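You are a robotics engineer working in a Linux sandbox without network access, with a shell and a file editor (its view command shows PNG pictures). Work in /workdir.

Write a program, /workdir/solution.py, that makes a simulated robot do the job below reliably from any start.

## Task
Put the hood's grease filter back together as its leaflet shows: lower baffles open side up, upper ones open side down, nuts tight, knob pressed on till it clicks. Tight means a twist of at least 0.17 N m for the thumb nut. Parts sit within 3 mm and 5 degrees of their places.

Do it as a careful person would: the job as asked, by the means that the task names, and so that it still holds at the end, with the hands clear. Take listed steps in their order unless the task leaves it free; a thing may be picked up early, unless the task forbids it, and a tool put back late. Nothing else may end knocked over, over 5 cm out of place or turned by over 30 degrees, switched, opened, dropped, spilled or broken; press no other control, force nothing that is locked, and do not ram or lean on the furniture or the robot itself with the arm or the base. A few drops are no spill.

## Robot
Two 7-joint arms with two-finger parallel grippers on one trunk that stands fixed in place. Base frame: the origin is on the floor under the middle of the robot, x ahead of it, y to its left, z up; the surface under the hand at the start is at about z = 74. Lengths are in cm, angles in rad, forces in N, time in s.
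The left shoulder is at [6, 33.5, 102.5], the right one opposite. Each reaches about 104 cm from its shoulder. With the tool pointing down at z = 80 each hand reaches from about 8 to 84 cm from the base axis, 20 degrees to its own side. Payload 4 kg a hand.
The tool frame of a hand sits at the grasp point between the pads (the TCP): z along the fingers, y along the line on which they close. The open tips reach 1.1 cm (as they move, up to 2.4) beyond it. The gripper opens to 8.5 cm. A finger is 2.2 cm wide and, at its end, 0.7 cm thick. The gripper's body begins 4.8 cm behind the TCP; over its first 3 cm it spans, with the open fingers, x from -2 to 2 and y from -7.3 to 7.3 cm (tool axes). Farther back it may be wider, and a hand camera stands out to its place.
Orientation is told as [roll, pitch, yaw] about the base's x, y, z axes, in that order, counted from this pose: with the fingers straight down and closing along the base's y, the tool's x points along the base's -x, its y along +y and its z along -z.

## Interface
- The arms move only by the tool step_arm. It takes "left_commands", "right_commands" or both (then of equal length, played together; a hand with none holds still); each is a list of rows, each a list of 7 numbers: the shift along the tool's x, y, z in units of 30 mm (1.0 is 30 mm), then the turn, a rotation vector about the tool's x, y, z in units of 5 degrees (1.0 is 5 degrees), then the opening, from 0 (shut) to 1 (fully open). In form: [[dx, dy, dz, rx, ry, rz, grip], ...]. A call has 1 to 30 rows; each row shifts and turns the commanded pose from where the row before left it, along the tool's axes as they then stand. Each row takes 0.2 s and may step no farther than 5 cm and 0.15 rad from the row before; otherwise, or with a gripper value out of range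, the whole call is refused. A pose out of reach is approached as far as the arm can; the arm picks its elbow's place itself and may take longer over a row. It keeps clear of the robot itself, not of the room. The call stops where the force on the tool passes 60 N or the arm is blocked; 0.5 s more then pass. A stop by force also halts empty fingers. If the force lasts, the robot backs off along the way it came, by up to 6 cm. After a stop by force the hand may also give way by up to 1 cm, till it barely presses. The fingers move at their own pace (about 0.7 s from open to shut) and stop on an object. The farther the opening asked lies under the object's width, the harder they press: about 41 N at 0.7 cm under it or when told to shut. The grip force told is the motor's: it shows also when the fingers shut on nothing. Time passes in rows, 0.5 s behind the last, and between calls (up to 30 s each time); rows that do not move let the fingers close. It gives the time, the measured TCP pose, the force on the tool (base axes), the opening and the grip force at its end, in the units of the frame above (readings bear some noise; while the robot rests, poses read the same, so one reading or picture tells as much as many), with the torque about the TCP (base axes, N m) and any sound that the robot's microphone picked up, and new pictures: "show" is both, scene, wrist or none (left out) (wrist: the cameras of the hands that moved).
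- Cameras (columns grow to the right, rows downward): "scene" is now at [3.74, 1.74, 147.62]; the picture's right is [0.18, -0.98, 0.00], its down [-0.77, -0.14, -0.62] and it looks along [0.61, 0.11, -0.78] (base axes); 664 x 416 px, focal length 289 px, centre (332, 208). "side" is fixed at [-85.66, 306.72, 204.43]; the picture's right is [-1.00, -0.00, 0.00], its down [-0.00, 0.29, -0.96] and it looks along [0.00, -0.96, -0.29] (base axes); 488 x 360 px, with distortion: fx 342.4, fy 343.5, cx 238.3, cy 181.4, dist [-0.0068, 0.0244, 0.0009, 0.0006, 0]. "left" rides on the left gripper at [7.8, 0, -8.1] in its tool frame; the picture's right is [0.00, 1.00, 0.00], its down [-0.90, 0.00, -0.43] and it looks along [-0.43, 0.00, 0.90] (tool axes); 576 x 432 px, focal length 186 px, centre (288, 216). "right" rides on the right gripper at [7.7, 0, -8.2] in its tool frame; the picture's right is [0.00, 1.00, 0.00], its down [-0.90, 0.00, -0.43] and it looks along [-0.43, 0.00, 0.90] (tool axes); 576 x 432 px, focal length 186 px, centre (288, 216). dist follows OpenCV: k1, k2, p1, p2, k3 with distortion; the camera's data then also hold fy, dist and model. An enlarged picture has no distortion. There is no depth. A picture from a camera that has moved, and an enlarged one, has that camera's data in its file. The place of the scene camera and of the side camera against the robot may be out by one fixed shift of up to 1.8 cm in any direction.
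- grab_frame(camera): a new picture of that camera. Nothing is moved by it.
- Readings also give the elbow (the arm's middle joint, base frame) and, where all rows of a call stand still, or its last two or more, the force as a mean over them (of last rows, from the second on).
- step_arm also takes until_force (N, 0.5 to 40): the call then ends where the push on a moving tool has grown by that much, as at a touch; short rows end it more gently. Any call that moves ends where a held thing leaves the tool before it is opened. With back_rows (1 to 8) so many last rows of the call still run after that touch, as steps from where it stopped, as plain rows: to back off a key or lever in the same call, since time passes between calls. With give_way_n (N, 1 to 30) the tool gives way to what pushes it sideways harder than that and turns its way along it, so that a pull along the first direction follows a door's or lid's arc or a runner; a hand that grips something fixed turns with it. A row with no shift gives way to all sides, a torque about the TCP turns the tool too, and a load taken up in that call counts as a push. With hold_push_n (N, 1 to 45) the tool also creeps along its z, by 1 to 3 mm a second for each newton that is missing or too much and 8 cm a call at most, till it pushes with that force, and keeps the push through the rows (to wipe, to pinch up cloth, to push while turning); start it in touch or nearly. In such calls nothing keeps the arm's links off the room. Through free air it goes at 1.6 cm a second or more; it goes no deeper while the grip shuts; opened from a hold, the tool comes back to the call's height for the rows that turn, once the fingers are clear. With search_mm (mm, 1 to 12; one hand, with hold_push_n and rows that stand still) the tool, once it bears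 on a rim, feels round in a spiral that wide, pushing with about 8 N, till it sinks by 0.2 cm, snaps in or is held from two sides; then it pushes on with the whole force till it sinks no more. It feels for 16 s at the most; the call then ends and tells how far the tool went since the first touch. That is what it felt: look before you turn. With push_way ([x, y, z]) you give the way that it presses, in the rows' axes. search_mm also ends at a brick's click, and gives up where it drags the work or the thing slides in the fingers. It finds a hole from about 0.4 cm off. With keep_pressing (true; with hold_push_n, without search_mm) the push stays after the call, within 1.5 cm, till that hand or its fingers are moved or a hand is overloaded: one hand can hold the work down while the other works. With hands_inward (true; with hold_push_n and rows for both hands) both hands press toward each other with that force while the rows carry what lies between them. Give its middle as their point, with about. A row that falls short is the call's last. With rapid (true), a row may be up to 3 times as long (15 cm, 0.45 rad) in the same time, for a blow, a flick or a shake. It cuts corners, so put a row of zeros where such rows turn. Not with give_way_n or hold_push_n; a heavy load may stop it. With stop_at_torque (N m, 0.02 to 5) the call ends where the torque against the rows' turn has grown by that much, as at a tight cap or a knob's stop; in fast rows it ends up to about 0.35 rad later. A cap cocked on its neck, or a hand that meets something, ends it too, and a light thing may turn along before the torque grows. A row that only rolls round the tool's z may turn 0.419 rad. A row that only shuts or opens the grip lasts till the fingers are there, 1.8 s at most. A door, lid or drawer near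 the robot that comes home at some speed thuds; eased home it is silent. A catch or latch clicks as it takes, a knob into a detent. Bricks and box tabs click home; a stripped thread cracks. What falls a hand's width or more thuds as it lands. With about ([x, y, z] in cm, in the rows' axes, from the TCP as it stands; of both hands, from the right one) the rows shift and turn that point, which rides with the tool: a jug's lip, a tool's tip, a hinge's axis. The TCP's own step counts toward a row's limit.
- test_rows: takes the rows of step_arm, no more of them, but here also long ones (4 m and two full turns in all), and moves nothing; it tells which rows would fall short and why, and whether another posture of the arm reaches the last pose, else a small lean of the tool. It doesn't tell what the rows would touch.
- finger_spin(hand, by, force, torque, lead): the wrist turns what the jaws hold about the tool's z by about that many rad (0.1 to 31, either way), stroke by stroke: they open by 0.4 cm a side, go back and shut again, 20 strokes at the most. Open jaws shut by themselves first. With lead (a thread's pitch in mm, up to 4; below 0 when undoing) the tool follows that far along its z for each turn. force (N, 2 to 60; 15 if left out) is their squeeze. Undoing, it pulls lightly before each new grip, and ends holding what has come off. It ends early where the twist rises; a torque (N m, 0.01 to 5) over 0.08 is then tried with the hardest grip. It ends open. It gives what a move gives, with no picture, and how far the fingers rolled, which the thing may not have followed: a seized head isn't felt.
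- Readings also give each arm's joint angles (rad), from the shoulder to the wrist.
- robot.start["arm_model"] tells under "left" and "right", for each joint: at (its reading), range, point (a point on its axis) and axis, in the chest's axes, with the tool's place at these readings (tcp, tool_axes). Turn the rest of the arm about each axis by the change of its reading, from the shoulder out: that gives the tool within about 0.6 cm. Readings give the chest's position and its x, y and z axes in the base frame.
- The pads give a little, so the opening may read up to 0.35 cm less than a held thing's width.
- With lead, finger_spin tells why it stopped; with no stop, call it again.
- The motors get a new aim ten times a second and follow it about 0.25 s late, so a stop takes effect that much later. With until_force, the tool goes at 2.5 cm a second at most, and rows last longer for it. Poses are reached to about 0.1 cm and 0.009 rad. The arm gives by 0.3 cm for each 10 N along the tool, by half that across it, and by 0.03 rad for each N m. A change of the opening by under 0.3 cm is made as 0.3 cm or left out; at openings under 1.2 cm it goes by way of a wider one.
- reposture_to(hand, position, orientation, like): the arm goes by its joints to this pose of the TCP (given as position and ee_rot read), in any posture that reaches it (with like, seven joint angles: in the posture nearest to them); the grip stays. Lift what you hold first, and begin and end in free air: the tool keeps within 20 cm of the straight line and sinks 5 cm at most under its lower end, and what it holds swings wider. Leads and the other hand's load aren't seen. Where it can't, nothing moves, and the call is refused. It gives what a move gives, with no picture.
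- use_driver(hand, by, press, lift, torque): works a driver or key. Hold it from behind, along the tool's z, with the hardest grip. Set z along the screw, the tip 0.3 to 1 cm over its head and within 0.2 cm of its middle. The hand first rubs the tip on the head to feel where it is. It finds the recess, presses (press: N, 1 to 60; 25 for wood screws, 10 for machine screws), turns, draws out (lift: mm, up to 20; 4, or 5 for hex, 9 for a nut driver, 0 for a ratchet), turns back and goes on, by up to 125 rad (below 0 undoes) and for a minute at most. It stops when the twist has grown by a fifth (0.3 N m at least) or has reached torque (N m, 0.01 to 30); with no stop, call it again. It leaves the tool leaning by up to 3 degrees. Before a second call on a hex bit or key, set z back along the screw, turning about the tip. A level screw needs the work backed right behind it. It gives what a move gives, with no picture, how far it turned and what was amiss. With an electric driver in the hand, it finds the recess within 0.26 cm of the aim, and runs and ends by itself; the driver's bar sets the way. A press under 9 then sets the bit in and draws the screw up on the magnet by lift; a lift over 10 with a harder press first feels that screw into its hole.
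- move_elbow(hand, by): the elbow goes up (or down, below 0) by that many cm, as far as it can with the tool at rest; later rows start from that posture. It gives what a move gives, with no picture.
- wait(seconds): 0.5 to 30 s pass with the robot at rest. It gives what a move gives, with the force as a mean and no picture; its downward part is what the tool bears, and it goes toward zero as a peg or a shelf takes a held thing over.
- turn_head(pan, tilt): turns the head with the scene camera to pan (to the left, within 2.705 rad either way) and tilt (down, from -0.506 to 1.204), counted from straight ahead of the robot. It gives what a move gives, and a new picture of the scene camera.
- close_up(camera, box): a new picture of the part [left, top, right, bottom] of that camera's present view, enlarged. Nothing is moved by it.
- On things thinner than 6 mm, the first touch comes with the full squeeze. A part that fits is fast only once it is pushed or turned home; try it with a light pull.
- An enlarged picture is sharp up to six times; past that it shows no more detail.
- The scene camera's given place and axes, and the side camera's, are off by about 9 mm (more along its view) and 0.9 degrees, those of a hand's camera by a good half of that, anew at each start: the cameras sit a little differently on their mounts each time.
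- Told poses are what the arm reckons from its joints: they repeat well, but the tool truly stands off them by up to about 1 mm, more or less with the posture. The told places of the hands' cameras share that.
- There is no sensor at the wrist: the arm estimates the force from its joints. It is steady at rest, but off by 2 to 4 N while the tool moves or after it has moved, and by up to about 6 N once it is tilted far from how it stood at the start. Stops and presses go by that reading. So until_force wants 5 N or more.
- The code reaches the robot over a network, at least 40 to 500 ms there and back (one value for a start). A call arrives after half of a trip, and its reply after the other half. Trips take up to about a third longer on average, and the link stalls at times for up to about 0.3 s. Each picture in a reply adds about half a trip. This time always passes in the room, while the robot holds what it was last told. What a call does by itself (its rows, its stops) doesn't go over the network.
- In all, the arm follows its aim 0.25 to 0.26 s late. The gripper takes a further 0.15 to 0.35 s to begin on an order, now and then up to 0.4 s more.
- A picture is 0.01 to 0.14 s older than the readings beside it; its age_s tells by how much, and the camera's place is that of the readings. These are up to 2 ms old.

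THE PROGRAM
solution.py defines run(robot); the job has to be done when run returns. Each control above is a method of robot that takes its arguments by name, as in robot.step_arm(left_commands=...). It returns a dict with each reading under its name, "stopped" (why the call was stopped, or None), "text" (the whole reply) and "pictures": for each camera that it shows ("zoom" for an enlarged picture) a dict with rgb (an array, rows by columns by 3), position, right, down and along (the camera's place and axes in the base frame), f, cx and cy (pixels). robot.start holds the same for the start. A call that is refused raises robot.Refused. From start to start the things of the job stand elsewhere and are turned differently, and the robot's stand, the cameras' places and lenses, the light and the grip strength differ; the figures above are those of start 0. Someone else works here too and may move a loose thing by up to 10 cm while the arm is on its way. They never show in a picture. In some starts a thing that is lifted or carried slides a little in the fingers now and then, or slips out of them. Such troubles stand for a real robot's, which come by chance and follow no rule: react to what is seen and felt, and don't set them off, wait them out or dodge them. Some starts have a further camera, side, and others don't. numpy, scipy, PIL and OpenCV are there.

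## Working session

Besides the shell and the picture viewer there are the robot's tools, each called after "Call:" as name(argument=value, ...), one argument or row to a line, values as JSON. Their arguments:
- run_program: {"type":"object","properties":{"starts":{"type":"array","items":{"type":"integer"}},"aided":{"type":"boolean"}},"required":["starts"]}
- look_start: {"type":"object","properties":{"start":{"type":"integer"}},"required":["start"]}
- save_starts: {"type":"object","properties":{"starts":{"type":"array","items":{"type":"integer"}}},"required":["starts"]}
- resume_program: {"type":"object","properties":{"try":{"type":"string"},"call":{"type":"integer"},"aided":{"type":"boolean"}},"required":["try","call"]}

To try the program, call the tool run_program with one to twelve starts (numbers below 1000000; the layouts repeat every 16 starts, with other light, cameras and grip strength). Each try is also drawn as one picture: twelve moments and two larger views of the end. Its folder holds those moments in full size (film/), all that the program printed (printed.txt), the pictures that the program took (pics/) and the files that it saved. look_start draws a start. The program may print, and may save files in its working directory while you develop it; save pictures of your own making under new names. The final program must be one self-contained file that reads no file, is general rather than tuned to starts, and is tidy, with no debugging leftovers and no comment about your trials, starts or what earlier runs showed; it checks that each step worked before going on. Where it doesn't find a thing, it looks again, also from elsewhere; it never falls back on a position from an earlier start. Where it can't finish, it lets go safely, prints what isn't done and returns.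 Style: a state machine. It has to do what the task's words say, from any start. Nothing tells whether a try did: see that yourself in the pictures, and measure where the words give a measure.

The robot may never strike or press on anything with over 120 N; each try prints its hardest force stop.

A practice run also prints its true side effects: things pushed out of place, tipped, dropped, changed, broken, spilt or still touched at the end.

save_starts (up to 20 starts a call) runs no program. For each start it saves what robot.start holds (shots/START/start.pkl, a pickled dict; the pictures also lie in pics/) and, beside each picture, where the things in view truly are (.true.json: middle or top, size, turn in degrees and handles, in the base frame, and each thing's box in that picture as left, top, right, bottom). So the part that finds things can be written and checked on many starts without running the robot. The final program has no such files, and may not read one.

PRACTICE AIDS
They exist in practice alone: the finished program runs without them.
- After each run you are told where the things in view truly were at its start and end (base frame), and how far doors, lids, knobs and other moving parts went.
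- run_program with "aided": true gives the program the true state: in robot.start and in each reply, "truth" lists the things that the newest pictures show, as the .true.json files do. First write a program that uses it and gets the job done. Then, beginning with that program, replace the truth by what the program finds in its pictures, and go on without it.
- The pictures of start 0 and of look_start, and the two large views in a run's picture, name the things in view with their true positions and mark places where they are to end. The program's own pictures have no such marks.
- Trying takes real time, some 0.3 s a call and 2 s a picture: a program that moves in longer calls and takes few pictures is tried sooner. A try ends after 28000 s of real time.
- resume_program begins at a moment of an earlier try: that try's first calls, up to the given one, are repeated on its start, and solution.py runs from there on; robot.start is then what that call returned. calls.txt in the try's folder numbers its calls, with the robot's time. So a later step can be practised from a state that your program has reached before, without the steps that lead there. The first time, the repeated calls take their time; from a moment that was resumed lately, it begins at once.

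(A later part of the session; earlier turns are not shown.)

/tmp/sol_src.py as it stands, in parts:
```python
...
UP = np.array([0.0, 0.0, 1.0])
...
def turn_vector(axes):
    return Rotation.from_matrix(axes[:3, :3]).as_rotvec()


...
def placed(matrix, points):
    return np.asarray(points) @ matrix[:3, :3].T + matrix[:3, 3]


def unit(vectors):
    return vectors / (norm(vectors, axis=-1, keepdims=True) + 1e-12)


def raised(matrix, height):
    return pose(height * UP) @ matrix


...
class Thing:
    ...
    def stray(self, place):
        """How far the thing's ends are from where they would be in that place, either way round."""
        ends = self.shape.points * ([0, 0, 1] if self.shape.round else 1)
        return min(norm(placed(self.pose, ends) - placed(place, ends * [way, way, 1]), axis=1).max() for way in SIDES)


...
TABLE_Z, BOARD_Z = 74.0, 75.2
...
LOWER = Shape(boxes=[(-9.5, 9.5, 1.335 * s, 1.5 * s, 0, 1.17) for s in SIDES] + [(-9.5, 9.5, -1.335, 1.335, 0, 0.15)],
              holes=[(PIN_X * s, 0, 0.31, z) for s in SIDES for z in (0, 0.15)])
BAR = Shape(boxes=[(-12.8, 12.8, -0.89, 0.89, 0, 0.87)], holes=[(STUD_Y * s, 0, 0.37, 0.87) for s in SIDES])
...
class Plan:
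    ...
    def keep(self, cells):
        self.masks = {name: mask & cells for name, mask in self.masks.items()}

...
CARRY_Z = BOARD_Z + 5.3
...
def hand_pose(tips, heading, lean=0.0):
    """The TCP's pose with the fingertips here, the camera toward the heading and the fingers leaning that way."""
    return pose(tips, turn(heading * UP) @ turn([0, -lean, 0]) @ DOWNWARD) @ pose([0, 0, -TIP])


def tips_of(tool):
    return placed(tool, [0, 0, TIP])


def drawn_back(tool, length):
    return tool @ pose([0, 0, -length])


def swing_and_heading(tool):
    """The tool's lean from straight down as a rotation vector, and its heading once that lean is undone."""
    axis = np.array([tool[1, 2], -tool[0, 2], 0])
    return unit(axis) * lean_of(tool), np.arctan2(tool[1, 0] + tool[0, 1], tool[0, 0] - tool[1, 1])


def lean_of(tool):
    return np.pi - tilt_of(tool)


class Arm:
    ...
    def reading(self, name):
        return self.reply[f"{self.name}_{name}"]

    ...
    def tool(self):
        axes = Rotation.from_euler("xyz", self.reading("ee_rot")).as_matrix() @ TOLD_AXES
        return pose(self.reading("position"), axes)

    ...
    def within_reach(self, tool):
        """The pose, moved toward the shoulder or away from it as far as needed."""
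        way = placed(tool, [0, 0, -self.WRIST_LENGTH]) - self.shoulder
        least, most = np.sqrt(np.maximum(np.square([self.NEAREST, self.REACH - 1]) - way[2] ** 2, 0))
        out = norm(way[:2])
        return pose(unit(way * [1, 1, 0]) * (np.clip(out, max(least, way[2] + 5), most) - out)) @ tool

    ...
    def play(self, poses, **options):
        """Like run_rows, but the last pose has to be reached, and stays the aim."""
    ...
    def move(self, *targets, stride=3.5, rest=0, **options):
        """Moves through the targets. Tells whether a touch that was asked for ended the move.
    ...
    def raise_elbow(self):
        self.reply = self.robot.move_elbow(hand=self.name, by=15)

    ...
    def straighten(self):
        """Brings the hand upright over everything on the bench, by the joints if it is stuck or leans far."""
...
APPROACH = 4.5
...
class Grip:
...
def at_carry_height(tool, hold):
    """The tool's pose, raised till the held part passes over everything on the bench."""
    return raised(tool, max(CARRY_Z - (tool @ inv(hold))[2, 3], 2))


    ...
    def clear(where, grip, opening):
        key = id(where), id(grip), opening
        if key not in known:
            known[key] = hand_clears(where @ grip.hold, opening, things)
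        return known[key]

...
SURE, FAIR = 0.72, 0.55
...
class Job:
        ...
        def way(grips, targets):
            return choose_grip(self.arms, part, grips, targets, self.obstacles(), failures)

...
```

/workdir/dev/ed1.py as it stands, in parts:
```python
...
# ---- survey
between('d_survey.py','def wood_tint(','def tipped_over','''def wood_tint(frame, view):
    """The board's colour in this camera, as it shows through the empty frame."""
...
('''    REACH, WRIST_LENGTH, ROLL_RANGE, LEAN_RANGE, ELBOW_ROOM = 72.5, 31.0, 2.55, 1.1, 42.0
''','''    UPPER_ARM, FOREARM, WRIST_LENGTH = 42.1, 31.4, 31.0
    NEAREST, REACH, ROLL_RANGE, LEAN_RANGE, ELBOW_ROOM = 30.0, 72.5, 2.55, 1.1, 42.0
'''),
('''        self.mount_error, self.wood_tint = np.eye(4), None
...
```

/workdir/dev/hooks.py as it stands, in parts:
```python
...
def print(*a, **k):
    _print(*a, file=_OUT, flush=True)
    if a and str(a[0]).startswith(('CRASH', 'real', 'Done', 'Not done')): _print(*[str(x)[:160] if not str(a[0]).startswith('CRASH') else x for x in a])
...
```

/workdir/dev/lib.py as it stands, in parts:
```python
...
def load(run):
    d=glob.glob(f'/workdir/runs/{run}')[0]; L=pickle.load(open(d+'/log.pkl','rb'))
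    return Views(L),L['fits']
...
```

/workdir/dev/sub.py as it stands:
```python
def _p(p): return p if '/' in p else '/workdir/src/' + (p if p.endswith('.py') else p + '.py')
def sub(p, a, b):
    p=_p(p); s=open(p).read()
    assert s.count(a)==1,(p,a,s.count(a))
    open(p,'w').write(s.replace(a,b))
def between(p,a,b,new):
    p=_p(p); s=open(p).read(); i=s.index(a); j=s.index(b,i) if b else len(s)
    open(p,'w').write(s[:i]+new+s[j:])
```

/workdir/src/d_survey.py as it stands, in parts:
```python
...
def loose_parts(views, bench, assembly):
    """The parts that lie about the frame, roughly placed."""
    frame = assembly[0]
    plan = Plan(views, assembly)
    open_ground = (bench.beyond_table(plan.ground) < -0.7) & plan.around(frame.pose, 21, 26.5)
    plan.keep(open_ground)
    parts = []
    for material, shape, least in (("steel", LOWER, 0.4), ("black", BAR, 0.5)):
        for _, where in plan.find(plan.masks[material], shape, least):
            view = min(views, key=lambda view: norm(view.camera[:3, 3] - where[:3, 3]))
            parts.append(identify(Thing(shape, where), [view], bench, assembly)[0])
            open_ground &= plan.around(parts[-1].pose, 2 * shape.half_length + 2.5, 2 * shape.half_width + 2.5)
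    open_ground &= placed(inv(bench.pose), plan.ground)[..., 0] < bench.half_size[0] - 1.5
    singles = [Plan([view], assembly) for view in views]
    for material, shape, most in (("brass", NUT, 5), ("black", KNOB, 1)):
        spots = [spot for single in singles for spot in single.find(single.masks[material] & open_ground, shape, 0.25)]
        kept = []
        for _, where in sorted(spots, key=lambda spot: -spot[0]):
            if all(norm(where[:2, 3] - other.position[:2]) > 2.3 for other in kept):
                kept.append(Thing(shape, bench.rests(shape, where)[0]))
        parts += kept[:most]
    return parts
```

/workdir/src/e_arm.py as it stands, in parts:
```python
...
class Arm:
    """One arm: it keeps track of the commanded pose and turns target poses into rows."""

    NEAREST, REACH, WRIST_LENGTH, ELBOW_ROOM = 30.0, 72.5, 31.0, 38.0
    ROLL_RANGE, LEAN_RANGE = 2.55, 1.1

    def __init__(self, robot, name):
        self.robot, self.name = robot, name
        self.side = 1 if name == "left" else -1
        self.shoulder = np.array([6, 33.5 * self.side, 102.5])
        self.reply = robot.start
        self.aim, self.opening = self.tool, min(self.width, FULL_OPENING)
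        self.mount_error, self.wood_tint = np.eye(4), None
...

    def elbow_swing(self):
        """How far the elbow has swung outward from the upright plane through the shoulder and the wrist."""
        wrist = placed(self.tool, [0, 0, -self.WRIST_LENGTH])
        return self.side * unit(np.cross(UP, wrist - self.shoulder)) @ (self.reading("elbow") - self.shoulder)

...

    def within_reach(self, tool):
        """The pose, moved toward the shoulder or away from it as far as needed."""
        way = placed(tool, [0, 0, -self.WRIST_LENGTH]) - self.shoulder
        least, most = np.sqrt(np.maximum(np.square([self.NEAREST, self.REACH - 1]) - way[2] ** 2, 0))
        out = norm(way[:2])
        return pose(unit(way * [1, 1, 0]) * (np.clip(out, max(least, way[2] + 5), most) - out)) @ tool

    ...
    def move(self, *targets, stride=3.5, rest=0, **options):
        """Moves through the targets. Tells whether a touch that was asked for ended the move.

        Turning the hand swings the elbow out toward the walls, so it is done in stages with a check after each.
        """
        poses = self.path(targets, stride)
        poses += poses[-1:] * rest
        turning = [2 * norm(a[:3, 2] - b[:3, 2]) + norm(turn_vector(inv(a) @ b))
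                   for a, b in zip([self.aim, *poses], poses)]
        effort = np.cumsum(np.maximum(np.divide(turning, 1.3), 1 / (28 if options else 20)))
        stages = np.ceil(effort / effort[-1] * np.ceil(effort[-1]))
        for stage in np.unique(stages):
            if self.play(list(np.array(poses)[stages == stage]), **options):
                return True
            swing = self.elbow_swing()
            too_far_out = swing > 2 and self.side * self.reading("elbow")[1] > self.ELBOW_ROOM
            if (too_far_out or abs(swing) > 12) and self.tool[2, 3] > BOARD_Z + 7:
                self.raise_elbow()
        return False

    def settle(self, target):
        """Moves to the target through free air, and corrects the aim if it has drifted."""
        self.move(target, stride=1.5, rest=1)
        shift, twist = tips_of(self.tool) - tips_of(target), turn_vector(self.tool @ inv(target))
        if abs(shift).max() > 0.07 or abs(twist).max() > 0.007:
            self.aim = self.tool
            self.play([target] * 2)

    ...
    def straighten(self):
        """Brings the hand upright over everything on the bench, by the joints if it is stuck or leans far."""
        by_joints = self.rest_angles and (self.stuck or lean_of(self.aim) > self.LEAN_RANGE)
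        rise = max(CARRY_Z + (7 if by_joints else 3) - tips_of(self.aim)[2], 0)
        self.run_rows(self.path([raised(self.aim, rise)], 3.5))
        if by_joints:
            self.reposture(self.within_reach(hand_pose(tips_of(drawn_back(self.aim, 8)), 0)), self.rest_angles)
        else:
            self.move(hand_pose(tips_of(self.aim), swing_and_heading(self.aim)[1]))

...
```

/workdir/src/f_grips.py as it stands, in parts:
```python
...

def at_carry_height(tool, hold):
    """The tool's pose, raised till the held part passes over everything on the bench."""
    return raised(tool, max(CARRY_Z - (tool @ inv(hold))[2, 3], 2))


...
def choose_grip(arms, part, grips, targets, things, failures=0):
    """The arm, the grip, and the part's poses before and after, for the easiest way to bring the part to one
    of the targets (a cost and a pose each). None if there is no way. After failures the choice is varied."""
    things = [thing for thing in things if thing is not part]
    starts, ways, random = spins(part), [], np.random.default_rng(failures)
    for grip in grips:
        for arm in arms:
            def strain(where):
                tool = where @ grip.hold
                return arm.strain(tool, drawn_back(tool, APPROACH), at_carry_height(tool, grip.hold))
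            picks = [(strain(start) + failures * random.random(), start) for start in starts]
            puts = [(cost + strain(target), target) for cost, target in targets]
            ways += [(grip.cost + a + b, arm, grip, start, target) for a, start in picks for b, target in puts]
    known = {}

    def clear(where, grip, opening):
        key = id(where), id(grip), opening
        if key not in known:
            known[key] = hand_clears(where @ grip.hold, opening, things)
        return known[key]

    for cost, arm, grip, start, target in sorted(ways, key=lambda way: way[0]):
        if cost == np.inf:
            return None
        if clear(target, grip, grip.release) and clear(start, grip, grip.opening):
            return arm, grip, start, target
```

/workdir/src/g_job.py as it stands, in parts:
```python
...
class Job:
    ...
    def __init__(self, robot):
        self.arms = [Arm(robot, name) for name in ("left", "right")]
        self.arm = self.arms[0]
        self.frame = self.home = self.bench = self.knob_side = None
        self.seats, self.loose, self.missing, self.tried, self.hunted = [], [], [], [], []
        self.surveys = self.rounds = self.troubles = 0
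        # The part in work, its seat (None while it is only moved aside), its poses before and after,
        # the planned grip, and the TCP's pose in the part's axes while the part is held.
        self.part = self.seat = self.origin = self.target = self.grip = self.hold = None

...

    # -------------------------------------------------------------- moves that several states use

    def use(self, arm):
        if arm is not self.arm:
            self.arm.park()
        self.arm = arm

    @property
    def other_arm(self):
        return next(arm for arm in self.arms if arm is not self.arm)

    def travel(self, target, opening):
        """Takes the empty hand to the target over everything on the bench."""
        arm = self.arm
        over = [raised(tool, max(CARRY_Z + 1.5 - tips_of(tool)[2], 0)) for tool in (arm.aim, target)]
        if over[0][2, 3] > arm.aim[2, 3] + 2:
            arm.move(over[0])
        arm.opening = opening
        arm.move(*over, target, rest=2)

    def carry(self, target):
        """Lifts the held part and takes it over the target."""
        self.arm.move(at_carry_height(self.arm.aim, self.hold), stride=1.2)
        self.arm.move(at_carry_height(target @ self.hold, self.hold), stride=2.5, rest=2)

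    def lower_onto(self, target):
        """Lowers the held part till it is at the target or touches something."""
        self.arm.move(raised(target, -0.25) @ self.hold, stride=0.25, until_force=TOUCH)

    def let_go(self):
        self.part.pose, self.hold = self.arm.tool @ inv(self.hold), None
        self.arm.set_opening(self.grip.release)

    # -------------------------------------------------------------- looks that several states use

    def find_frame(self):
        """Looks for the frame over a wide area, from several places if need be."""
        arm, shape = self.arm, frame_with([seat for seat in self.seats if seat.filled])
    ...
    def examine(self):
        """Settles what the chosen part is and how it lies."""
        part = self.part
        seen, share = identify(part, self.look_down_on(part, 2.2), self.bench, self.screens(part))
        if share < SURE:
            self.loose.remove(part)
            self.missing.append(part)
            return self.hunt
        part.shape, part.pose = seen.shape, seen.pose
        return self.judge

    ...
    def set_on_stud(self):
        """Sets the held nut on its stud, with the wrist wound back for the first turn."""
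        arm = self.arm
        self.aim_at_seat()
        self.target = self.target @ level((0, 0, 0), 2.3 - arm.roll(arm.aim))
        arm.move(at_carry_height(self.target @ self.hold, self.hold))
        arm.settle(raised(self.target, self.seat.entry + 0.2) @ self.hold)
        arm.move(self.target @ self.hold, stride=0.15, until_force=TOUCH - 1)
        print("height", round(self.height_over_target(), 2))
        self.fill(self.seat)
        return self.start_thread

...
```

View /workdir/pics/a.png

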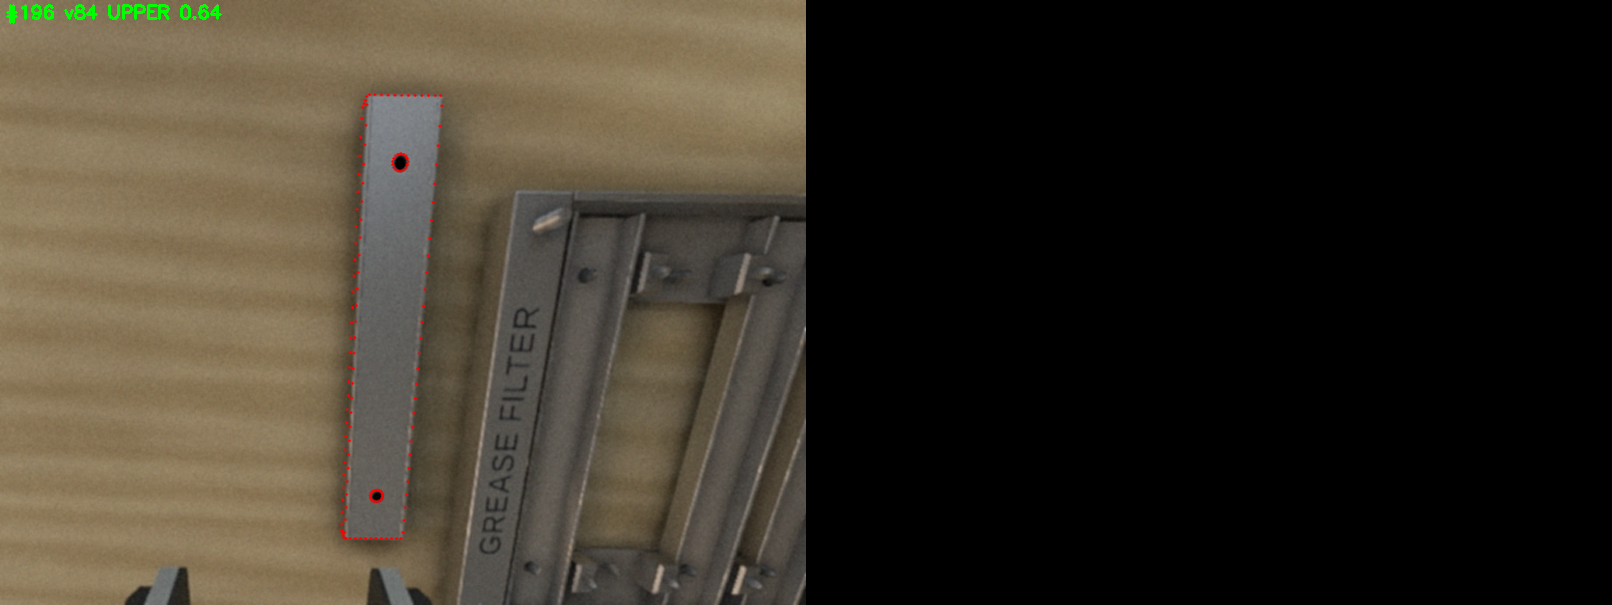

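```bash
cd /workdir; cat dev/joints.py; python3 dev/joints.py '020*'; grep -n "leant\|J=\[[^]]*, -0\.[0-9], [-0-9.]*\]" runs/020_start9/trace.txt | cut -c1-220 | head -20; python3 - <<'E'
import pickle,glob
d=pickle.load(open(glob.glob('/workdir/shots/*/start.pkl')[0],'rb'))
m=d['arm_model']['left']
print(m)
E
```

```text
import sys,glob,re,numpy as np
np.set_printoptions(precision=1,suppress=True,linewidth=200)
for f in sorted(sum((glob.glob(f'/workdir/runs/{a}/trace.txt') for a in sys.argv[1:]),[])):
    R=[]; fy=None
    for i,l in enumerate(open(f)):
        m=re.match(r'\s+\[\d+\] t=\S+ (\w) .* ey=(\S+) J=(\[.*?\])',l)
        if m: R.append((m[1]=='r',float(m[2]),*eval(m[3]),i+1))
        m=re.match(r'\s+fit#\d+ \S+ FRAME q=\S+ at (\[.*?\])',l)
        if m: fy=eval(m[1])[1]
    R=np.array(R); r=R[R[:,0]==1]; k=r[:,1].argmin()
    print(f.split('/')[-2],'room %.1f at line %d'%(r[k,1]-(fy-54.5),r[k,-1]),'ey',r[k,1],'j5',R[:,6].min(),R[:,6].max(),'j6min',R[:,7].min(),'flipped calls',(R[:,7]<0).sum(), 'j3',R[:,4].min(),R[:,4].max())
020_start1 room 0.6 at line 800 ey -53.0 j5 -1.4 0.7 j6min 0.1 flipped calls 0 j3 -0.8 1.0
020_start11 room 13.2 at line 475 ey -40.01 j5 -2.0 0.8 j6min 0.2 flipped calls 0 j3 -0.8 0.4
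020_start12 room 9.6 at line 280 ey -43.52 j5 -0.8 0.8 j6min 0.1 flipped calls 0 j3 -0.9 1.0
020_start14 room 13.5 at line 3 ey -39.41 j5 -1.5 0.3 j6min 0.2 flipped calls 0 j3 -0.6 0.7
020_start2 room 5.3 at line 787 ey -43.3 j5 -1.3 1.0 j6min 0.1 flipped calls 0 j3 -0.8 0.9
020_start5 room 13.8 at line 537 ey -39.2 j5 -1.4 0.6 j6min 0.2 flipped calls 0 j3 -1.0 1.0
020_start7 room 16.2 at line 123 ey -41.88 j5 -1.5 0.7 j6min 0.2 flipped calls 0 j3 -0.7 1.0
020_start9 room -0.8 at line 216 ey -48.92 j5 -3.0 0.8 j6min -1.6 flipped calls 31 j3 -1.4 1.0
183:  [141] t=290.9 r step_a n=4  p=[45.96, -17.03, 90.09] r=[-0.002, 0.633, -3.138] F=[1.0, 0.6, 0.3] w=3.81 g=0.0 ey=-16.79 J=[1.4, 0.4, 1.0, 2.4, 0.3, -0.0, -0.8] 
184:  [142] t=294.5 r step_a n=8  p=[46.3, -5.7, 78.71] r=[0.0, 0.991, -3.135] F=[0.8, 1.4, 0.5] w=3.81 g=0.0 ey=4.39 J=[1.6, 1.1, 0.7, 2.3, -0.7, -0.6, -0.7] 
186:  [144] t=296.5 r step_a n=3  p=[48.34, -5.65, 77.22] r=[0.0, 1.005, -3.128] F=[1.3, 1.5, 1.1] w=3.81 g=0.1 ey=5.21 J=[1.5, 1.1, 0.7, 2.3, -0.6, -0.6, -0.7] 
187:  [145] t=298.1 r step_a n=4 {'until_force': 9} p=[49.89, -5.62, 76.28] r=[0.0, 1.005, -3.128] F=[0.9, 2.2, 2.9] w=3.81 g=0.0 ey=5.48 J=[1.5, 1.2, 0.7, 2.2, -0.6, -0.6, -0.7] 
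188:  [146] t=299.5 r step_a n=1  p=[49.9, -5.64, 76.26] r=[0.0, 1.005, -3.128] F=[1.1, 1.9, 3.0] w=2.4 g=44.4 ey=5.5 J=[1.5, 1.2, 0.7, 2.2, -0.6, -0.6, -0.7] 
189:  [147] t=301.2 r step_a n=5  p=[49.88, -5.67, 81.71] r=[0.0, 1.003, -3.128] F=[0.4, 2.0, 0.3] w=2.4 g=45.1 ey=2.71 J=[1.5, 1.0, 0.7, 2.3, -0.6, -0.6, -0.6] 
190:  [148] t=302.4 r step_a n=2  p=[48.17, -5.64, 82.28] r=[-0.007, 0.777, -3.136] F=[0.4, 0.5, -0.4] w=2.4 g=44.5 ey=-2.79 J=[1.4, 0.8, 0.7, 2.2, -0.5, -0.3, -0.5] 
191:  [149] t=305.1 r move_e n=0 {'by': 15} p=[48.17, -5.66, 82.25] r=[-0.007, 0.779, -3.138] F=[0.6, 1.6, 0.1] w=2.4 g=44.5 ey=-9.9 J=[1.1, 0.7, 0.2, 2.2, -1.1, -0.6, 0.2] right hand out of reach, approached as far as t
192:  [150] t=307.4 r step_a n=3  p=[45.67, -5.57, 82.84] r=[-0.002, 0.429, -3.136] F=[1.9, 0.7, -1.0] w=2.4 g=44.7 ey=-17.7 J=[0.8, 0.6, -0.0, 2.1, -2.2, -0.4, 1.4] 
193:  [151] t=308.9 r step_a n=3  p=[43.24, -5.6, 83.11] r=[-0.005, 0.084, -3.138] F=[1.3, 1.0, 0.6] w=2.4 g=44.9 ey=-26.29 J=[0.3, 0.7, -0.6, 1.8, -2.6, -0.8, 2.0] 
205:  [160] t=326.4 r step_a n=3  p=[42.13, -5.55, 85.9] r=[0.0, -0.002, 3.138] F=[-0.2, 0.3, -0.4] w=2.91 g=0.0 ey=-28.63 J=[0.2, 0.7, -0.7, 1.7, -2.6, -0.9, 2.0] 
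206:  [161] t=329.4 r step_a n=11  p=[45.56, -33.12, 99.69] r=[0.002, 0.009, -3.138] F=[1.0, 1.0, 0.4] w=2.91 g=0.0 ey=-48.6 J=[-0.8, 0.5, -1.2, 1.7, -2.6, -1.3, 2.6] the right upper arm leant on something, up to 37 N | 
209:  [162] t=330.7 r step_a n=2  p=[45.52, -33.18, 99.69] r=[0.004, 0.009, -3.138] F=[1.0, 1.8, 0.3] w=2.91 g=0.1 ey=-48.6 J=[-0.8, 0.5, -1.2, 1.7, -2.6, -1.3, 2.6] the right upper arm leant on something, up to 9 N | st
210:  [163] t=333.0 r step_a n=4  p=[45.49, -32.65, 103.16] r=[0.014, 0.021, -3.124] F=[2.0, 1.2, 0.3] w=2.91 g=0.0 ey=-47.51 J=[-0.8, 0.5, -1.3, 1.6, -2.7, -1.4, 2.7] the right upper arm leant on something, up to 58 N |
214:  [165] t=335.7 r step_a n=4  p=[45.29, -32.46, 107.92] r=[0.023, 0.028, -3.124] F=[0.8, 1.1, 0.1] w=2.91 g=0.0 ey=-48.81 J=[-0.9, 0.5, -1.4, 1.5, -2.6, -1.5, 2.6] the right upper arm leant on something, up to 26 N |
215:  [166] t=336.7 r step_a n=1  p=[45.31, -32.46, 107.9] r=[0.023, 0.026, -3.124] F=[0.8, 1.2, 0.0] w=2.91 g=0.1 ey=-48.8 J=[-0.9, 0.5, -1.4, 1.5, -2.6, -1.5, 2.6] the right upper arm leant on something, up to 24 N | h
216:  [167] t=337.7 r step_a n=1  p=[45.3, -32.43, 108.27] r=[0.014, 0.009, -3.126] F=[0.8, 1.1, 0.3] w=2.91 g=0.0 ey=-48.92 J=[-0.9, 0.5, -1.4, 1.5, -2.6, -1.6, 2.6] the right upper arm leant on something, up to 49 N | 
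217:  [168] t=340.5 r move_e n=0 {'by': 15} p=[45.47, -32.63, 107.64] r=[-0.005, -0.006, -3.124] F=[1.7, 0.9, 0.2] w=2.91 g=0.0 ey=-36.79 J=[-0.3, 0.2, -0.4, 1.5, -3.0, -1.4, 3.0] right hand out of reach, approached as f
950:  [697] t=1320.3 l step_a n=8  p=[46.05, -2.15, 83.21] r=[0.0, 0.527, 2.351] F=[1.4, 4.4, -0.4] w=2.48 g=44.6 ey=20.7 J=[0.6, 0.6, -0.1, 2.1, -0.6, -0.0, 0.8] hardest press of base, trunk or arm so far: 58 N | stops 
953:  [699] t=1327.1 l step_a n=27 {'until_force': 7} p=[45.94, -2.15, 76.78] r=[0.0, 0.531, 2.353] F=[1.7, 5.1, 3.6] w=2.48 g=45.2 ey=20.9 J=[0.4, 0.8, -0.3, 2.1, -0.6, -0.3, 0.8] hardest press of base, trunk or arm so 
{'at': [-0.1028, 0.50999, -0.69935, 1.36188, 0.32533, 1.38562, 2.54783], 'range': [[-3.05433, 3.05433], [-2.19911, 2.19911], [-3.05433, 3.05433], [0.03491, 2.53073], [-3.05433, 3.05433], [-2.04204, 2.04204], [-3.05433, 3.05433]], 'point': [[6.0, 33.0, -12.84], [5.95, 33.53, 0.0], [16.1, 35.22, 18.36], [26.0, 35.75, 36.92], [42.69, 23.79, 33.28], [51.32, 17.96, 31.32], [51.3, 17.95, 14.58]], 'axis': [[0.0, 0.0, -1.0], [-0.1026, 0.9947, 0.0], [0.4856, 0.0501, 0.8728], [0.4803, 0.8189, -0.3143], [0.8152, -0.549, -0.1845], [0.5586, 0.8295, -0.0001], [-0.0003, 0.0001, -1.0]], 'slides': [False, False, False, False, False, False, False], 'tcp': [51.3, 17.95, 0.37], 'tool_axes': [[-1.0, -0.001, 0.0003], [-0.001, 1.0, 0.0001], [-0.0003, 0.0001, -1.0]]}
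```

```bash
cd /workdir; python3 dev/joints.py '019*' '018*' '015*'; sed -n 790,806p runs/020_start1/trace.txt | cut -c1-190
```

```text
  [599] t=1021.2 r step_a n=6  p=[41.79, -7.48, 82.7] r=[-0.447, 0.241, -2.421] F=[1.0, 0.9, 0.3] w=2.4 g=28.8 ey=-41.49 J=[-0.3, 0.8, -0.8, 1.9, 0.1, 0.5, 0.3] 
  [600] t=1023.8 r move_e n=0 {'by': 15} p=[41.79, -7.5, 82.65] r=[-0.449, 0.239, -2.421] F=[0.8, 1.0, 0.6] w=2.4 g=28.9 ey=-30.3 J=[0.1, 0.6, -0.2, 2.0, -0.7, 0.6, 1.0] right hand out of re
  [601] t=1025.7 r step_a n=6  p=[41.33, -7.83, 82.82] r=[-0.38, 0.663, -2.068] F=[1.5, 0.8, -0.3] w=2.4 g=28.9 ey=-43.19 J=[-0.3, 0.8, -0.6, 2.1, -0.8, 0.4, 1.8] 
  [602] t=1027.4 r move_e n=0 {'by': 15} p=[41.3, -7.83, 82.77] r=[-0.379, 0.663, -2.066] F=[0.3, 0.4, 0.3] w=2.4 g=28.5 ey=-34.92 J=[-0.1, 0.7, -0.2, 2.1, -1.2, 0.7, 2.1] right hand out of 
  [603] t=1029.4 r step_a n=7  p=[40.85, -7.91, 82.68] r=[-0.004, 0.967, -1.581] F=[1.1, 1.3, 0.7] w=2.4 g=28.8 ey=-42.51 J=[-0.3, 0.9, -0.4, 2.2, -1.4, 0.7, 2.9] 
  [604] t=1030.6 r move_e n=0 {'by': 15} p=[40.87, -7.92, 82.69] r=[-0.004, 0.965, -1.581] F=[0.4, 1.1, 0.5] w=2.4 g=29.0 ey=-39.9 J=[-0.2, 0.8, -0.3, 2.2, -1.4, 0.8, 2.9] right hand out of 
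state set_down
    fit#285 v169 NUT q=0.98 at [40.96, -7.154, 80.329, -0.263, 0.27, 1.548] d=[-0.103, -0.09, -0.113, 0.001, -0.005, -0.0]
  [606] t=1037.0 r step_a n=26 {'until_force': 7} p=[40.87, -7.71, 76.63] r=[0.0, 0.966, -1.578] F=[1.0, 0.4, 3.9] w=2.4 g=29.0 ey=-51.41 J=[-0.5, 1.2, -0.7, 2.2, -1.4, 0.4, 3.1] stopped in 
  [607] t=1038.5 r step_a n=1  p=[40.87, -7.71, 76.63] r=[0.0, 0.966, -1.576] F=[1.2, 0.9, 2.9] w=2.92 g=0.1 ey=-51.41 J=[-0.5, 1.2, -0.7, 2.2, -1.4, 0.4, 3.1] 
  [608] t=1039.8 r step_a n=3  p=[40.87, -10.2, 78.32] r=[0.002, 0.965, -1.578] F=[1.7, 1.1, 0.6] w=2.92 g=0.0 ey=-53.0 J=[-0.5, 1.1, -0.7, 2.2, -1.2, 0.4, 2.9] 
state choose
state examine
  [609] t=1040.8 r step_a n=2  p=[40.81, -10.1, 83.41] r=[0.002, 0.963, -1.576] F=[0.5, 0.0, 0.8] w=2.92 g=0.0 ey=-51.51 J=[-0.6, 0.9, -0.7, 2.2, -1.1, 0.5, 2.7] 
  [610] t=1042.7 r move_e n=0 {'by': 15} p=[40.86, -10.13, 83.38] r=[0.002, 0.965, -1.576] F=[1.3, 0.3, 1.2] w=2.92 g=0.1 ey=-38.78 J=[-0.2, 0.8, -0.1, 2.2, -1.4, 0.9, 2.9] right hand out of
  [611] t=1045.2 r step_a n=7  p=[40.22, -7.4, 83.75] r=[-0.349, 0.649, -2.157] F=[1.5, 0.1, 0.4] w=5.05 g=0.0 ey=-31.7 J=[0.1, 0.6, -0.1, 2.2, -1.4, 0.7, 2.2] 
  [612] t=1047.4 r step_a n=7  p=[39.46, -4.04, 84.17] r=[-0.354, 0.292, -2.639] F=[0.6, 0.1, 0.3] w=5.05 g=0.0 ey=-23.51 J=[0.5, 0.5, 0.1, 2.2, -1.1, 0.5, 1.1] Traceback (most recent call last):
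  File "/workdir/dev/joints.py", line 10, in <module>
    R=np.array(R); r=R[R[:,0]==1]; k=r[:,1].argmin()
                       ~^^^^^
IndexError: too many indices for array: array is 1-dimensional, but 2 were indexed
```

```bash
cd /workdir; python3 dev/joints.py '019*' '018*' | awk '{print}' | cut -c1-110; for r in $(python3 dev/joints.py '019*' '018*' | awk '$3<6{print $1":"$6}'); do n=${r#*:}; d=${r%:*}; echo "== $d"; sed -n "$((n-3)),$((n+1))p" runs/$d/trace.txt | sed -E 's/ F=\[[^]]*\]//; s/ g=[-0-9.]+//' | cut -c1-170; done
```

```text
018_start1 room 14.7 at line 122 ey -39.09 j5 -1.9 0.2 j6min 0.1 flipped calls 0 j3 -0.5 0.5
018_start2 room 8.5 at line 156 ey -38.82 j5 -1.9 0.2 j6min 0.2 flipped calls 0 j3 -0.4 0.6
018_start3 room 13.2 at line 105 ey -39.89 j5 -1.9 0.5 j6min 0.2 flipped calls 0 j3 -0.5 0.9
018_start4 room 8.3 at line 103 ey -39.22 j5 -1.9 0.5 j6min 0.2 flipped calls 0 j3 -0.7 0.5
018_start7 room 17.4 at line 104 ey -39.79 j5 -1.9 0.7 j6min 0.2 flipped calls 0 j3 -0.7 0.9
018_start9 room 8.8 at line 158 ey -38.8 j5 -2.2 0.2 j6min 0.3 flipped calls 0 j3 -0.6 0.9
019_start0 room 7.8 at line 540 ey -45.21 j5 -0.7 0.9 j6min -0.1 flipped calls 4 j3 -1.0 0.9
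019_start10 room 11.4 at line 667 ey -42.7 j5 -0.9 1.2 j6min 0.2 flipped calls 0 j3 -1.0 1.0
019_start11 room 13.0 at line 382 ey -40.32 j5 -0.9 0.9 j6min 0.2 flipped calls 0 j3 -1.0 1.0
019_start13 room 5.9 at line 593 ey -46.81 j5 -0.8 0.9 j6min 0.2 flipped calls 0 j3 -1.0 1.0
019_start15 room 11.4 at line 543 ey -41.81 j5 -0.7 1.3 j6min 0.1 flipped calls 0 j3 -1.0 0.9
019_start2 room 11.3 at line 561 ey -36.8 j5 -0.7 1.1 j6min 0.2 flipped calls 0 j3 -1.0 1.0
019_start3 room 9.3 at line 538 ey -43.59 j5 -0.8 0.9 j6min 0.2 flipped calls 0 j3 -1.0 0.9
019_start4 room 12.1 at line 526 ey -36.11 j5 -0.7 0.9 j6min 0.3 flipped calls 0 j3 -1.0 1.0
019_start6 room 2.9 at line 479 ey -50.0 j5 -0.8 0.9 j6min 0.2 flipped calls 0 j3 -1.0 0.9
019_start7 room 16.2 at line 128 ey -41.58 j5 -0.7 0.8 j6min 0.2 flipped calls 0 j3 -0.9 1.0
019_start8 room 18.7 at line 540 ey -36.6 j5 -0.9 1.2 j6min 0.2 flipped calls 0 j3 -0.8 0.9
== 019_start13
  [436] t=774.4 r step_a n=8  p=[52.88, -25.6, 86.77] r=[-0.091, -0.004, 3.098] w=3.12 ey=-30.4 J=[0.1, 0.6, 0.1, 1.7, -0.2, 0.9, -0.0] 
  [437] t=776.9 r step_a n=9  p=[54.97, -28.26, 85.4] r=[-0.154, 0.182, -2.288] w=3.12 ey=-38.9 J=[-0.2, 0.7, -0.2, 1.6, -0.1, 0.9, 1.0] 
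  [438] t=777.9 r move_e n=0 {'by': 15} p=[54.95, -28.28, 85.39] r=[-0.154, 0.182, -2.291] w=3.12 ey=-38.9 J=[-0.2, 0.7, -0.2, 1.6, -0.1, 0.9, 1.0] right hand out of reac
  [439] t=780.6 r step_a n=10  p=[56.46, -30.45, 82.39] r=[0.0, 0.345, -1.571] w=3.12 ey=-46.81 J=[-0.5, 0.8, -0.5, 1.6, 0.0, 0.8, 1.7] 
  [440] t=782.4 r move_e n=0 {'by': 15} p=[56.46, -30.42, 82.36] r=[0.0, 0.345, -1.571] w=3.12 ey=-40.29 J=[-0.2, 0.8, -0.1, 1.6, -0.3, 0.9, 1.9] right hand out of reach,
== 019_start6
  [356] t=534.5 r step_a n=8  p=[49.33, -25.91, 86.81] r=[-0.093, -0.004, 3.103] w=3.09 ey=-33.9 J=[-0.0, 0.5, -0.2, 1.8, -0.0, 0.8, -0.1] 
  [357] t=536.8 r step_a n=9  p=[51.08, -28.52, 85.42] r=[-0.157, 0.18, -2.283] w=3.09 ey=-43.11 J=[-0.4, 0.6, -0.5, 1.8, 0.1, 0.8, 0.8] 
  [358] t=537.9 r move_e n=0 {'by': 15} p=[51.06, -28.54, 85.45] r=[-0.157, 0.18, -2.284] w=3.09 ey=-41.7 J=[-0.3, 0.6, -0.4, 1.8, -0.0, 0.8, 0.9] right hand out of reach
  [359] t=540.4 r step_a n=10  p=[52.45, -30.62, 82.29] r=[0.003, 0.349, -1.562] w=3.09 ey=-50.0 J=[-0.6, 0.8, -0.7, 1.7, 0.1, 0.8, 1.6] 
  [360] t=542.2 r move_e n=0 {'by': 15} p=[52.44, -30.62, 82.3] r=[0.004, 0.348, -1.562] w=3.09 ey=-41.71 J=[-0.3, 0.7, -0.2, 1.7, -0.3, 0.8, 2.0] right hand out of reach
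```

```bash
cd /workdir; cp -r src old/src_020; cat src/a_geometry.py | sed -n 1,110p; grep -n "strain\|stretch(" src/*.py | cut -c1-170
```

```text
"""Puts the hood's grease filter back together as its leaflet shows.

The parts are found with the hand cameras, by fitting edge models to the pictures. The far studs
lie beyond the reach of an upright hand, so the loose frame is drawn nearer for the work and pushed
back afterwards. Lengths are in cm, angles in rad, forces in N; poses are 4 x 4 matrices.
"""
import itertools
from dataclasses import dataclass
from functools import cached_property, lru_cache

import cv2
import numpy as np
from numpy.linalg import inv, norm
from scipy.spatial import ConvexHull
from scipy.spatial.transform import Rotation

SIDES = (-1, 1)
UP = np.array([0.0, 0.0, 1.0])


class Trouble(Exception):
    """A step did not go as expected; the state machine looks again and goes on from there."""


# ------------------------------------------------------------------ poses

def turn(vector):
    return Rotation.from_rotvec(vector).as_matrix()


def turn_vector(axes):
    return Rotation.from_matrix(axes[:3, :3]).as_rotvec()


def pose(position=(0, 0, 0), axes=np.eye(3)):
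    matrix = np.eye(4)
    matrix[:3, :3], matrix[:3, 3] = axes, position
    return matrix


def level(position, yaw=0.0):
    return pose(position, turn(yaw * UP))


def nudge(step):
    """The pose made of a shift (first three numbers) and a rotation vector (last three), or many at once."""
    matrix = np.tile(np.eye(4), (*step.shape[:-1], 1, 1))
    matrix[..., :3, :3], matrix[..., :3, 3] = turn(step[..., 3:]), step[..., :3]
    return matrix


def placed(matrix, points):
    return np.asarray(points) @ matrix[:3, :3].T + matrix[:3, 3]


def unit(vectors):
    return vectors / (norm(vectors, axis=-1, keepdims=True) + 1e-12)


def raised(matrix, height):
    return pose(height * UP) @ matrix


def yaw_of(matrix):
    return np.arctan2(matrix[1, 0], matrix[0, 0])


def tilt_of(matrix):
    return np.arccos(np.clip(matrix[2, 2], -1, 1))


def wrapped(angle, period=2 * np.pi):
    return (angle + period / 2) % period - period / 2


# ------------------------------------------------------------------ shapes

class Shape:
    """A union of boxes (x0, x1, y0, y1, z0, z1) and upright rods (x, y, radius, z0, z1).

    Holes (x, y, radius, z) only add their rims to the edges that a camera can see.
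    """

    def __init__(self, boxes=(), rods=(), holes=()):
        self.boxes = np.sort(np.reshape(boxes, (-1, 3, 2)), axis=2)
        self.rods, self.holes = np.reshape(rods, (-1, 5)), holes
        rims = [self._ring(x, y, radius, z) for x, y, radius, *ends in rods for z in ends]
        edges = np.concatenate([*self._box_edges(), *rims])
        points, _, first, second = edges.transpose(1, 0, 2)
        filled = sum(self.contains(points + 0.01 * (a * first + b * second)).astype(int)
                     for a in SIDES for b in SIDES)
        edges = np.concatenate([edges[filled % 2 == 1], *(self._ring(*hole) for hole in holes)])
        self.points, self.tangents = edges[:, 0], edges[:, 1]
        self.radius = norm(self.points, axis=1).max()
        self.half_length, self.half_width, self.height = self.points.max(axis=0)
        self.round = not len(self.boxes)

    def _box_edges(self):
        axes = np.eye(3)
        for box, (i, j, k) in itertools.product(self.boxes, ((0, 1, 2), (1, 2, 0), (2, 0, 1))):
            length = box[i, 1] - box[i, 0]
            count = int(np.clip(length / 0.25, 1, 28))
            for a, b in itertools.product(box[j], box[k]):
                along = box[i, 0] + length * (np.arange(count) + 0.5) / count
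                points = np.outer(along, axes[i]) + a * axes[j] + b * axes[k]
                yield np.stack(np.broadcast_arrays(points, axes[i], axes[j], axes[k]), axis=1)

    @staticmethod
    def _ring(x, y, radius, z):
        angles = np.linspace(0, 2 * np.pi, int(6 + 36 * radius), endpoint=False)
src/e_arm.py:69:    def stretch(self, tool):
src/e_arm.py:77:    def strain(self, *tools):
src/e_arm.py:79:        stretches, roll = [self.stretch(tool) for tool in tools], max(abs(self.roll(tool)) for tool in tools)
src/f_grips.py:103:            def strain(where):
src/f_grips.py:105:                return arm.strain(tool, drawn_back(tool, APPROACH), at_carry_height(tool, grip.hold))
src/f_grips.py:106:            picks = [(strain(start) + failures * random.random(), start) for start in starts]
src/f_grips.py:107:            puts = [(cost + strain(target), target) for cost, target in targets]
src/g_job.py:64:            if max(arm.stretch(hand_pose(stud, 0)) for arm, stud in far_studs) < Arm.REACH - 4:
src/g_job.py:203:                        key=lambda way: way[0].strain(way[1]) + (way[0] is not self.arm))
src/g_job.py:343:                        key=lambda way: way[0].strain(self.frame.pose @ way[1], place @ way[1]))
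src/g_job.py:381:                       key=lambda spot: worst(arm.stretch(hand_pose(spot[:3, 3], 0)) for arm in self.arms) > 66)
src/g_job.py:468:        arm, tool = min(itertools.product(self.arms, tools), key=lambda way: way[0].strain(way[1]))
```

```bash
cd /workdir/dev; cat > ed3.py <<'E'
from sub import *
sub('e_arm', '''    NEAREST, REACH, WRIST_LENGTH, ELBOW_ROOM = 30.0, 72.5, 31.0, 38.0
''', '''    UPPER_ARM, FOREARM, WRIST_LENGTH = 42.1, 31.4, 31.0
    NEAREST, REACH, ELBOW_ROOM = 30.0, 72.5, 38.0
''')
between('e_arm', '    def strain(self, *tools):', '    def within_reach', '''    @property
    def tangled(self):
        """Whether the arm is stuck or its wrist has folded over. Only a move by the joints leads out of that."""
        *_, twist, bend, _ = self.reading("joint angles")
        return self.stuck or bend < -0.1 or abs(twist) > 2

    def strain(self, tools):
        """How awkward the worst pose of each row is with the elbow held high; infinite if one is out of reach."""
        x, y, fingers, position = np.moveaxis(np.asarray(tools)[..., :3, :], -1, 0)
        wrist = position - self.WRIST_LENGTH * fingers - self.shoulder
        stretch, hinge = norm(wrist, axis=-1), unit(np.cross(UP, wrist))
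        along = (self.UPPER_ARM ** 2 - self.FOREARM ** 2 + stretch ** 2) / (2 * stretch)
        across = np.sqrt(np.maximum(self.UPPER_ARM ** 2 - along ** 2, 0))
        elbow = along[..., None] * unit(wrist) + across[..., None] * np.cross(unit(wrist), hinge)
        bend = np.cross(unit(wrist - elbow), fingers)
        roll = abs(np.arctan2((bend * x).sum(axis=-1), -(bend * y).sum(axis=-1)))
        possible = ((self.NEAREST < stretch) & (stretch < self.REACH) & (roll < self.ROLL_RANGE)
                    & ((bend * hinge).sum(axis=-1) > 0.05) & (-fingers[..., 2] > np.cos(self.LEAN_RANGE)))
        crossing, elbow_out = np.maximum([-self.side * position[..., 1], self.side * elbow[..., 1]], 0)
        costs = (stretch / self.REACH) ** 12 + (roll / self.ROLL_RANGE) ** 4 + crossing / 15 + elbow_out / 4
        return np.where(possible, costs, np.inf).max(axis=-1)

''')
between('e_arm', '''        turning = [2 * norm(a[:3, 2]''', '    def settle', '''        while poses:
            turning = [2 * norm(a[:3, 2] - b[:3, 2]) + norm(turn_vector(inv(a) @ b))
                       for a, b in zip([self.aim, *poses], poses)]
            most_turning = 1.3 if self.elbow_out() < self.ELBOW_ROOM - 5 else 0.6
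            effort = np.cumsum(np.maximum(np.divide(turning, most_turning), 1 / (28 if options else 20)))
            count = max((effort <= effort[-1] / np.ceil(effort[-1])).sum(), 1)
            if self.play(poses[:count], **options):
                return True
            poses, swing = poses[count:], self.elbow_swing()
            if self.tool[2, 3] > BOARD_Z + 7 and (abs(swing) > 12 or swing > 2 and self.elbow_out() > self.ELBOW_ROOM):
                self.raise_elbow()
        return False

''')
sub('e_arm', '''    def elbow_swing(self):''', '''    def elbow_out(self):
        return self.side * self.reading("elbow")[1]

    def elbow_swing(self):''')
sub('e_arm', '''by the joints if it is stuck or leans far."""
        by_joints = self.rest_angles and (self.stuck or lean_of(self.aim) > self.LEAN_RANGE)''', '''by the joints if it is tangled or leans far."""
        by_joints = self.rest_angles and (self.tangled or lean_of(self.aim) > self.LEAN_RANGE)''')
sub('e_arm', '''            self.move(hand_pose(tips_of(self.aim), swing_and_heading(self.aim)[1]))''', '''            self.move(self.within_reach(hand_pose(tips_of(self.aim), swing_and_heading(self.aim)[1])))''')
sub('f_grips', '''def at_carry_height(tool, hold):
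    """The tool's pose, raised till the held part passes over everything on the bench."""
    return raised(tool, max(CARRY_Z - (tool @ inv(hold))[2, 3], 2))
''', '''def at_carry_height(where):
    """A part's pose, raised till it passes over everything on the bench."""
    return raised(where, max(CARRY_Z - where[2, 3], 2))
''')
between('f_grips', '''    for grip in grips:
        for arm in arms:''', '    known = {}', '''    places = np.array([(where, where, at_carry_height(where)) for where in starts + [where for _, where in targets]])
    for grip, arm in itertools.product(grips, arms):
        strains = arm.strain(places @ [grip.hold, drawn_back(grip.hold, APPROACH), grip.hold])
        picks = [(strain + failures * random.random(), start) for strain, start in zip(strains, starts)]
        puts = [(strain + cost, target) for strain, (cost, target) in zip(strains[len(starts):], targets)]
        ways += [(grip.cost + a + b, arm, grip, start, target)
                 for a, start in picks for b, target in puts if a + b < np.inf]
''')
sub('f_grips', '''    for cost, arm, grip, start, target in sorted(ways, key=lambda way: way[0]):
        if cost == np.inf:
            return None
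        if clear(target, grip, grip.release) and clear(start, grip, grip.opening):
            return arm, grip, start, target
''', '''    for _, arm, grip, start, target in sorted(ways, key=lambda way: way[0]):
        if clear(target, grip, grip.release) and clear(start, grip, grip.opening):
            return arm, grip, start, target
    return None
''')
sub('g_job', 'way[0].strain(way[1]) + (way[0] is not self.arm))', 'way[0].strain([way[1]]) + (way[0] is not self.arm))')
sub('g_job', 'way[0].strain(self.frame.pose @ way[1], place @ way[1]))', 'way[0].strain([self.frame.pose @ way[1], place @ way[1]]))')
sub('g_job', 'key=lambda way: way[0].strain(way[1]))', 'key=lambda way: way[0].strain([way[1]]))')
sub('g_job', '''        self.arm.move(at_carry_height(self.arm.aim, self.hold), stride=1.2)
        self.arm.move(at_carry_height(target @ self.hold, self.hold), stride=2.5, rest=2)''', '''        self.arm.move(at_carry_height(self.arm.aim @ inv(self.hold)) @ self.hold, stride=1.2)
        self.arm.move(at_carry_height(target) @ self.hold, stride=2.5, rest=2)''')
sub('g_job', 'arm.move(at_carry_height(self.target @ self.hold, self.hold))', 'arm.move(at_carry_height(self.target) @ self.hold)')
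sub('g_job', '''        arm = self.arm
        over = [raised(tool''', '''        arm = self.arm
        if arm.tangled:
            arm.straighten()
        over = [raised(tool''')
sub('g_job', '''        if share < SURE:
            self.loose.remove(part)
            self.missing.append(part)
            return self.hunt
''', '''        as_before = seen.shape is part.shape and seen.stray(part.pose) < 0.3
        if share < (FAIR if as_before else SURE):
            self.loose.remove(part)
            self.missing.append(part)
            return self.choose
''')
between('d_survey', '''    plan.keep(open_ground)
    parts = []''', '    singles = ', '''    before_leaflets = placed(inv(bench.pose), plan.ground)[..., 0] < bench.half_size[0] - 1.5
    parts = []
    for material, shape, least, ground in (("steel", LOWER, 0.4, open_ground.copy()),
                                           ("black", BAR, 0.5, open_ground & before_leaflets)):
        pass
''') if False else None
E
python3 ed3.py; grep -n "phantom\|83\." ../runs/020_start{9,12,1}/trace.txt | grep -i "bar" | head -8 | cut -c1-200
```

```text
../runs/020_start12/trace.txt:517:    fit#172 v91 BAR q=0.53 at [83.211, 21.152, 75.197, 0.001, -0.0, -1.571] d=[0.097, -0.043, -0.003, 0.001, 0.0, -0.035]
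../runs/020_start12/trace.txt:518:    fit#173 v91 BAR q=0.51 at [83.701, 21.031, 74.006, 0.0, -0.0, -1.57] d=[0.234, 0.443, 0.006, 0.0, 0.0, -0.034]
../runs/020_start12/trace.txt:519:    fit#174 v91 BAR q=0.45 at [83.592, 21.033, 74.164, -0.103, 0.111, -1.565] d=[0.231, 0.399, 0.028, 0.014, 0.005, -0.031]
../runs/020_start12/trace.txt:520:    fit#175 v91 BAR q=0.48 at [83.477, 21.036, 74.342, -0.241, 0.25, -1.554] d=[0.227, 0.346, 0.059, -0.012, 0.005, -0.031]
../runs/020_start12/trace.txt:521:    fit#176 v91 BAR q=0.50 at [83.381, 21.146, 74.525, -0.326, 0.339, -1.542] d=[0.115, 0.306, 0.095, 0.026, 0.007, -0.03]
../runs/020_start12/trace.txt:637:    fit#221 v123 BAR q=0.42 at [83.249, 25.834, 75.214, -0.0, 0.0, 1.569] d=[-0.416, -0.014, 0.014, -0.0, 0.0, 0.034]
../runs/020_start12/trace.txt:638:    fit#222 v123 BAR q=0.23 at [83.555, 26.328, 74.014, -0.0, -0.0, 1.569] d=[0.088, -0.302, 0.014, -0.0, 0.0, 0.034]
../runs/020_start12/trace.txt:639:    fit#223 v123 BAR q=0.44 at [83.477, 25.871, 74.254, 0.092, 0.101, 1.565] d=[-0.369, -0.293, 0.1, -0.027, 0.005, 0.031]
```

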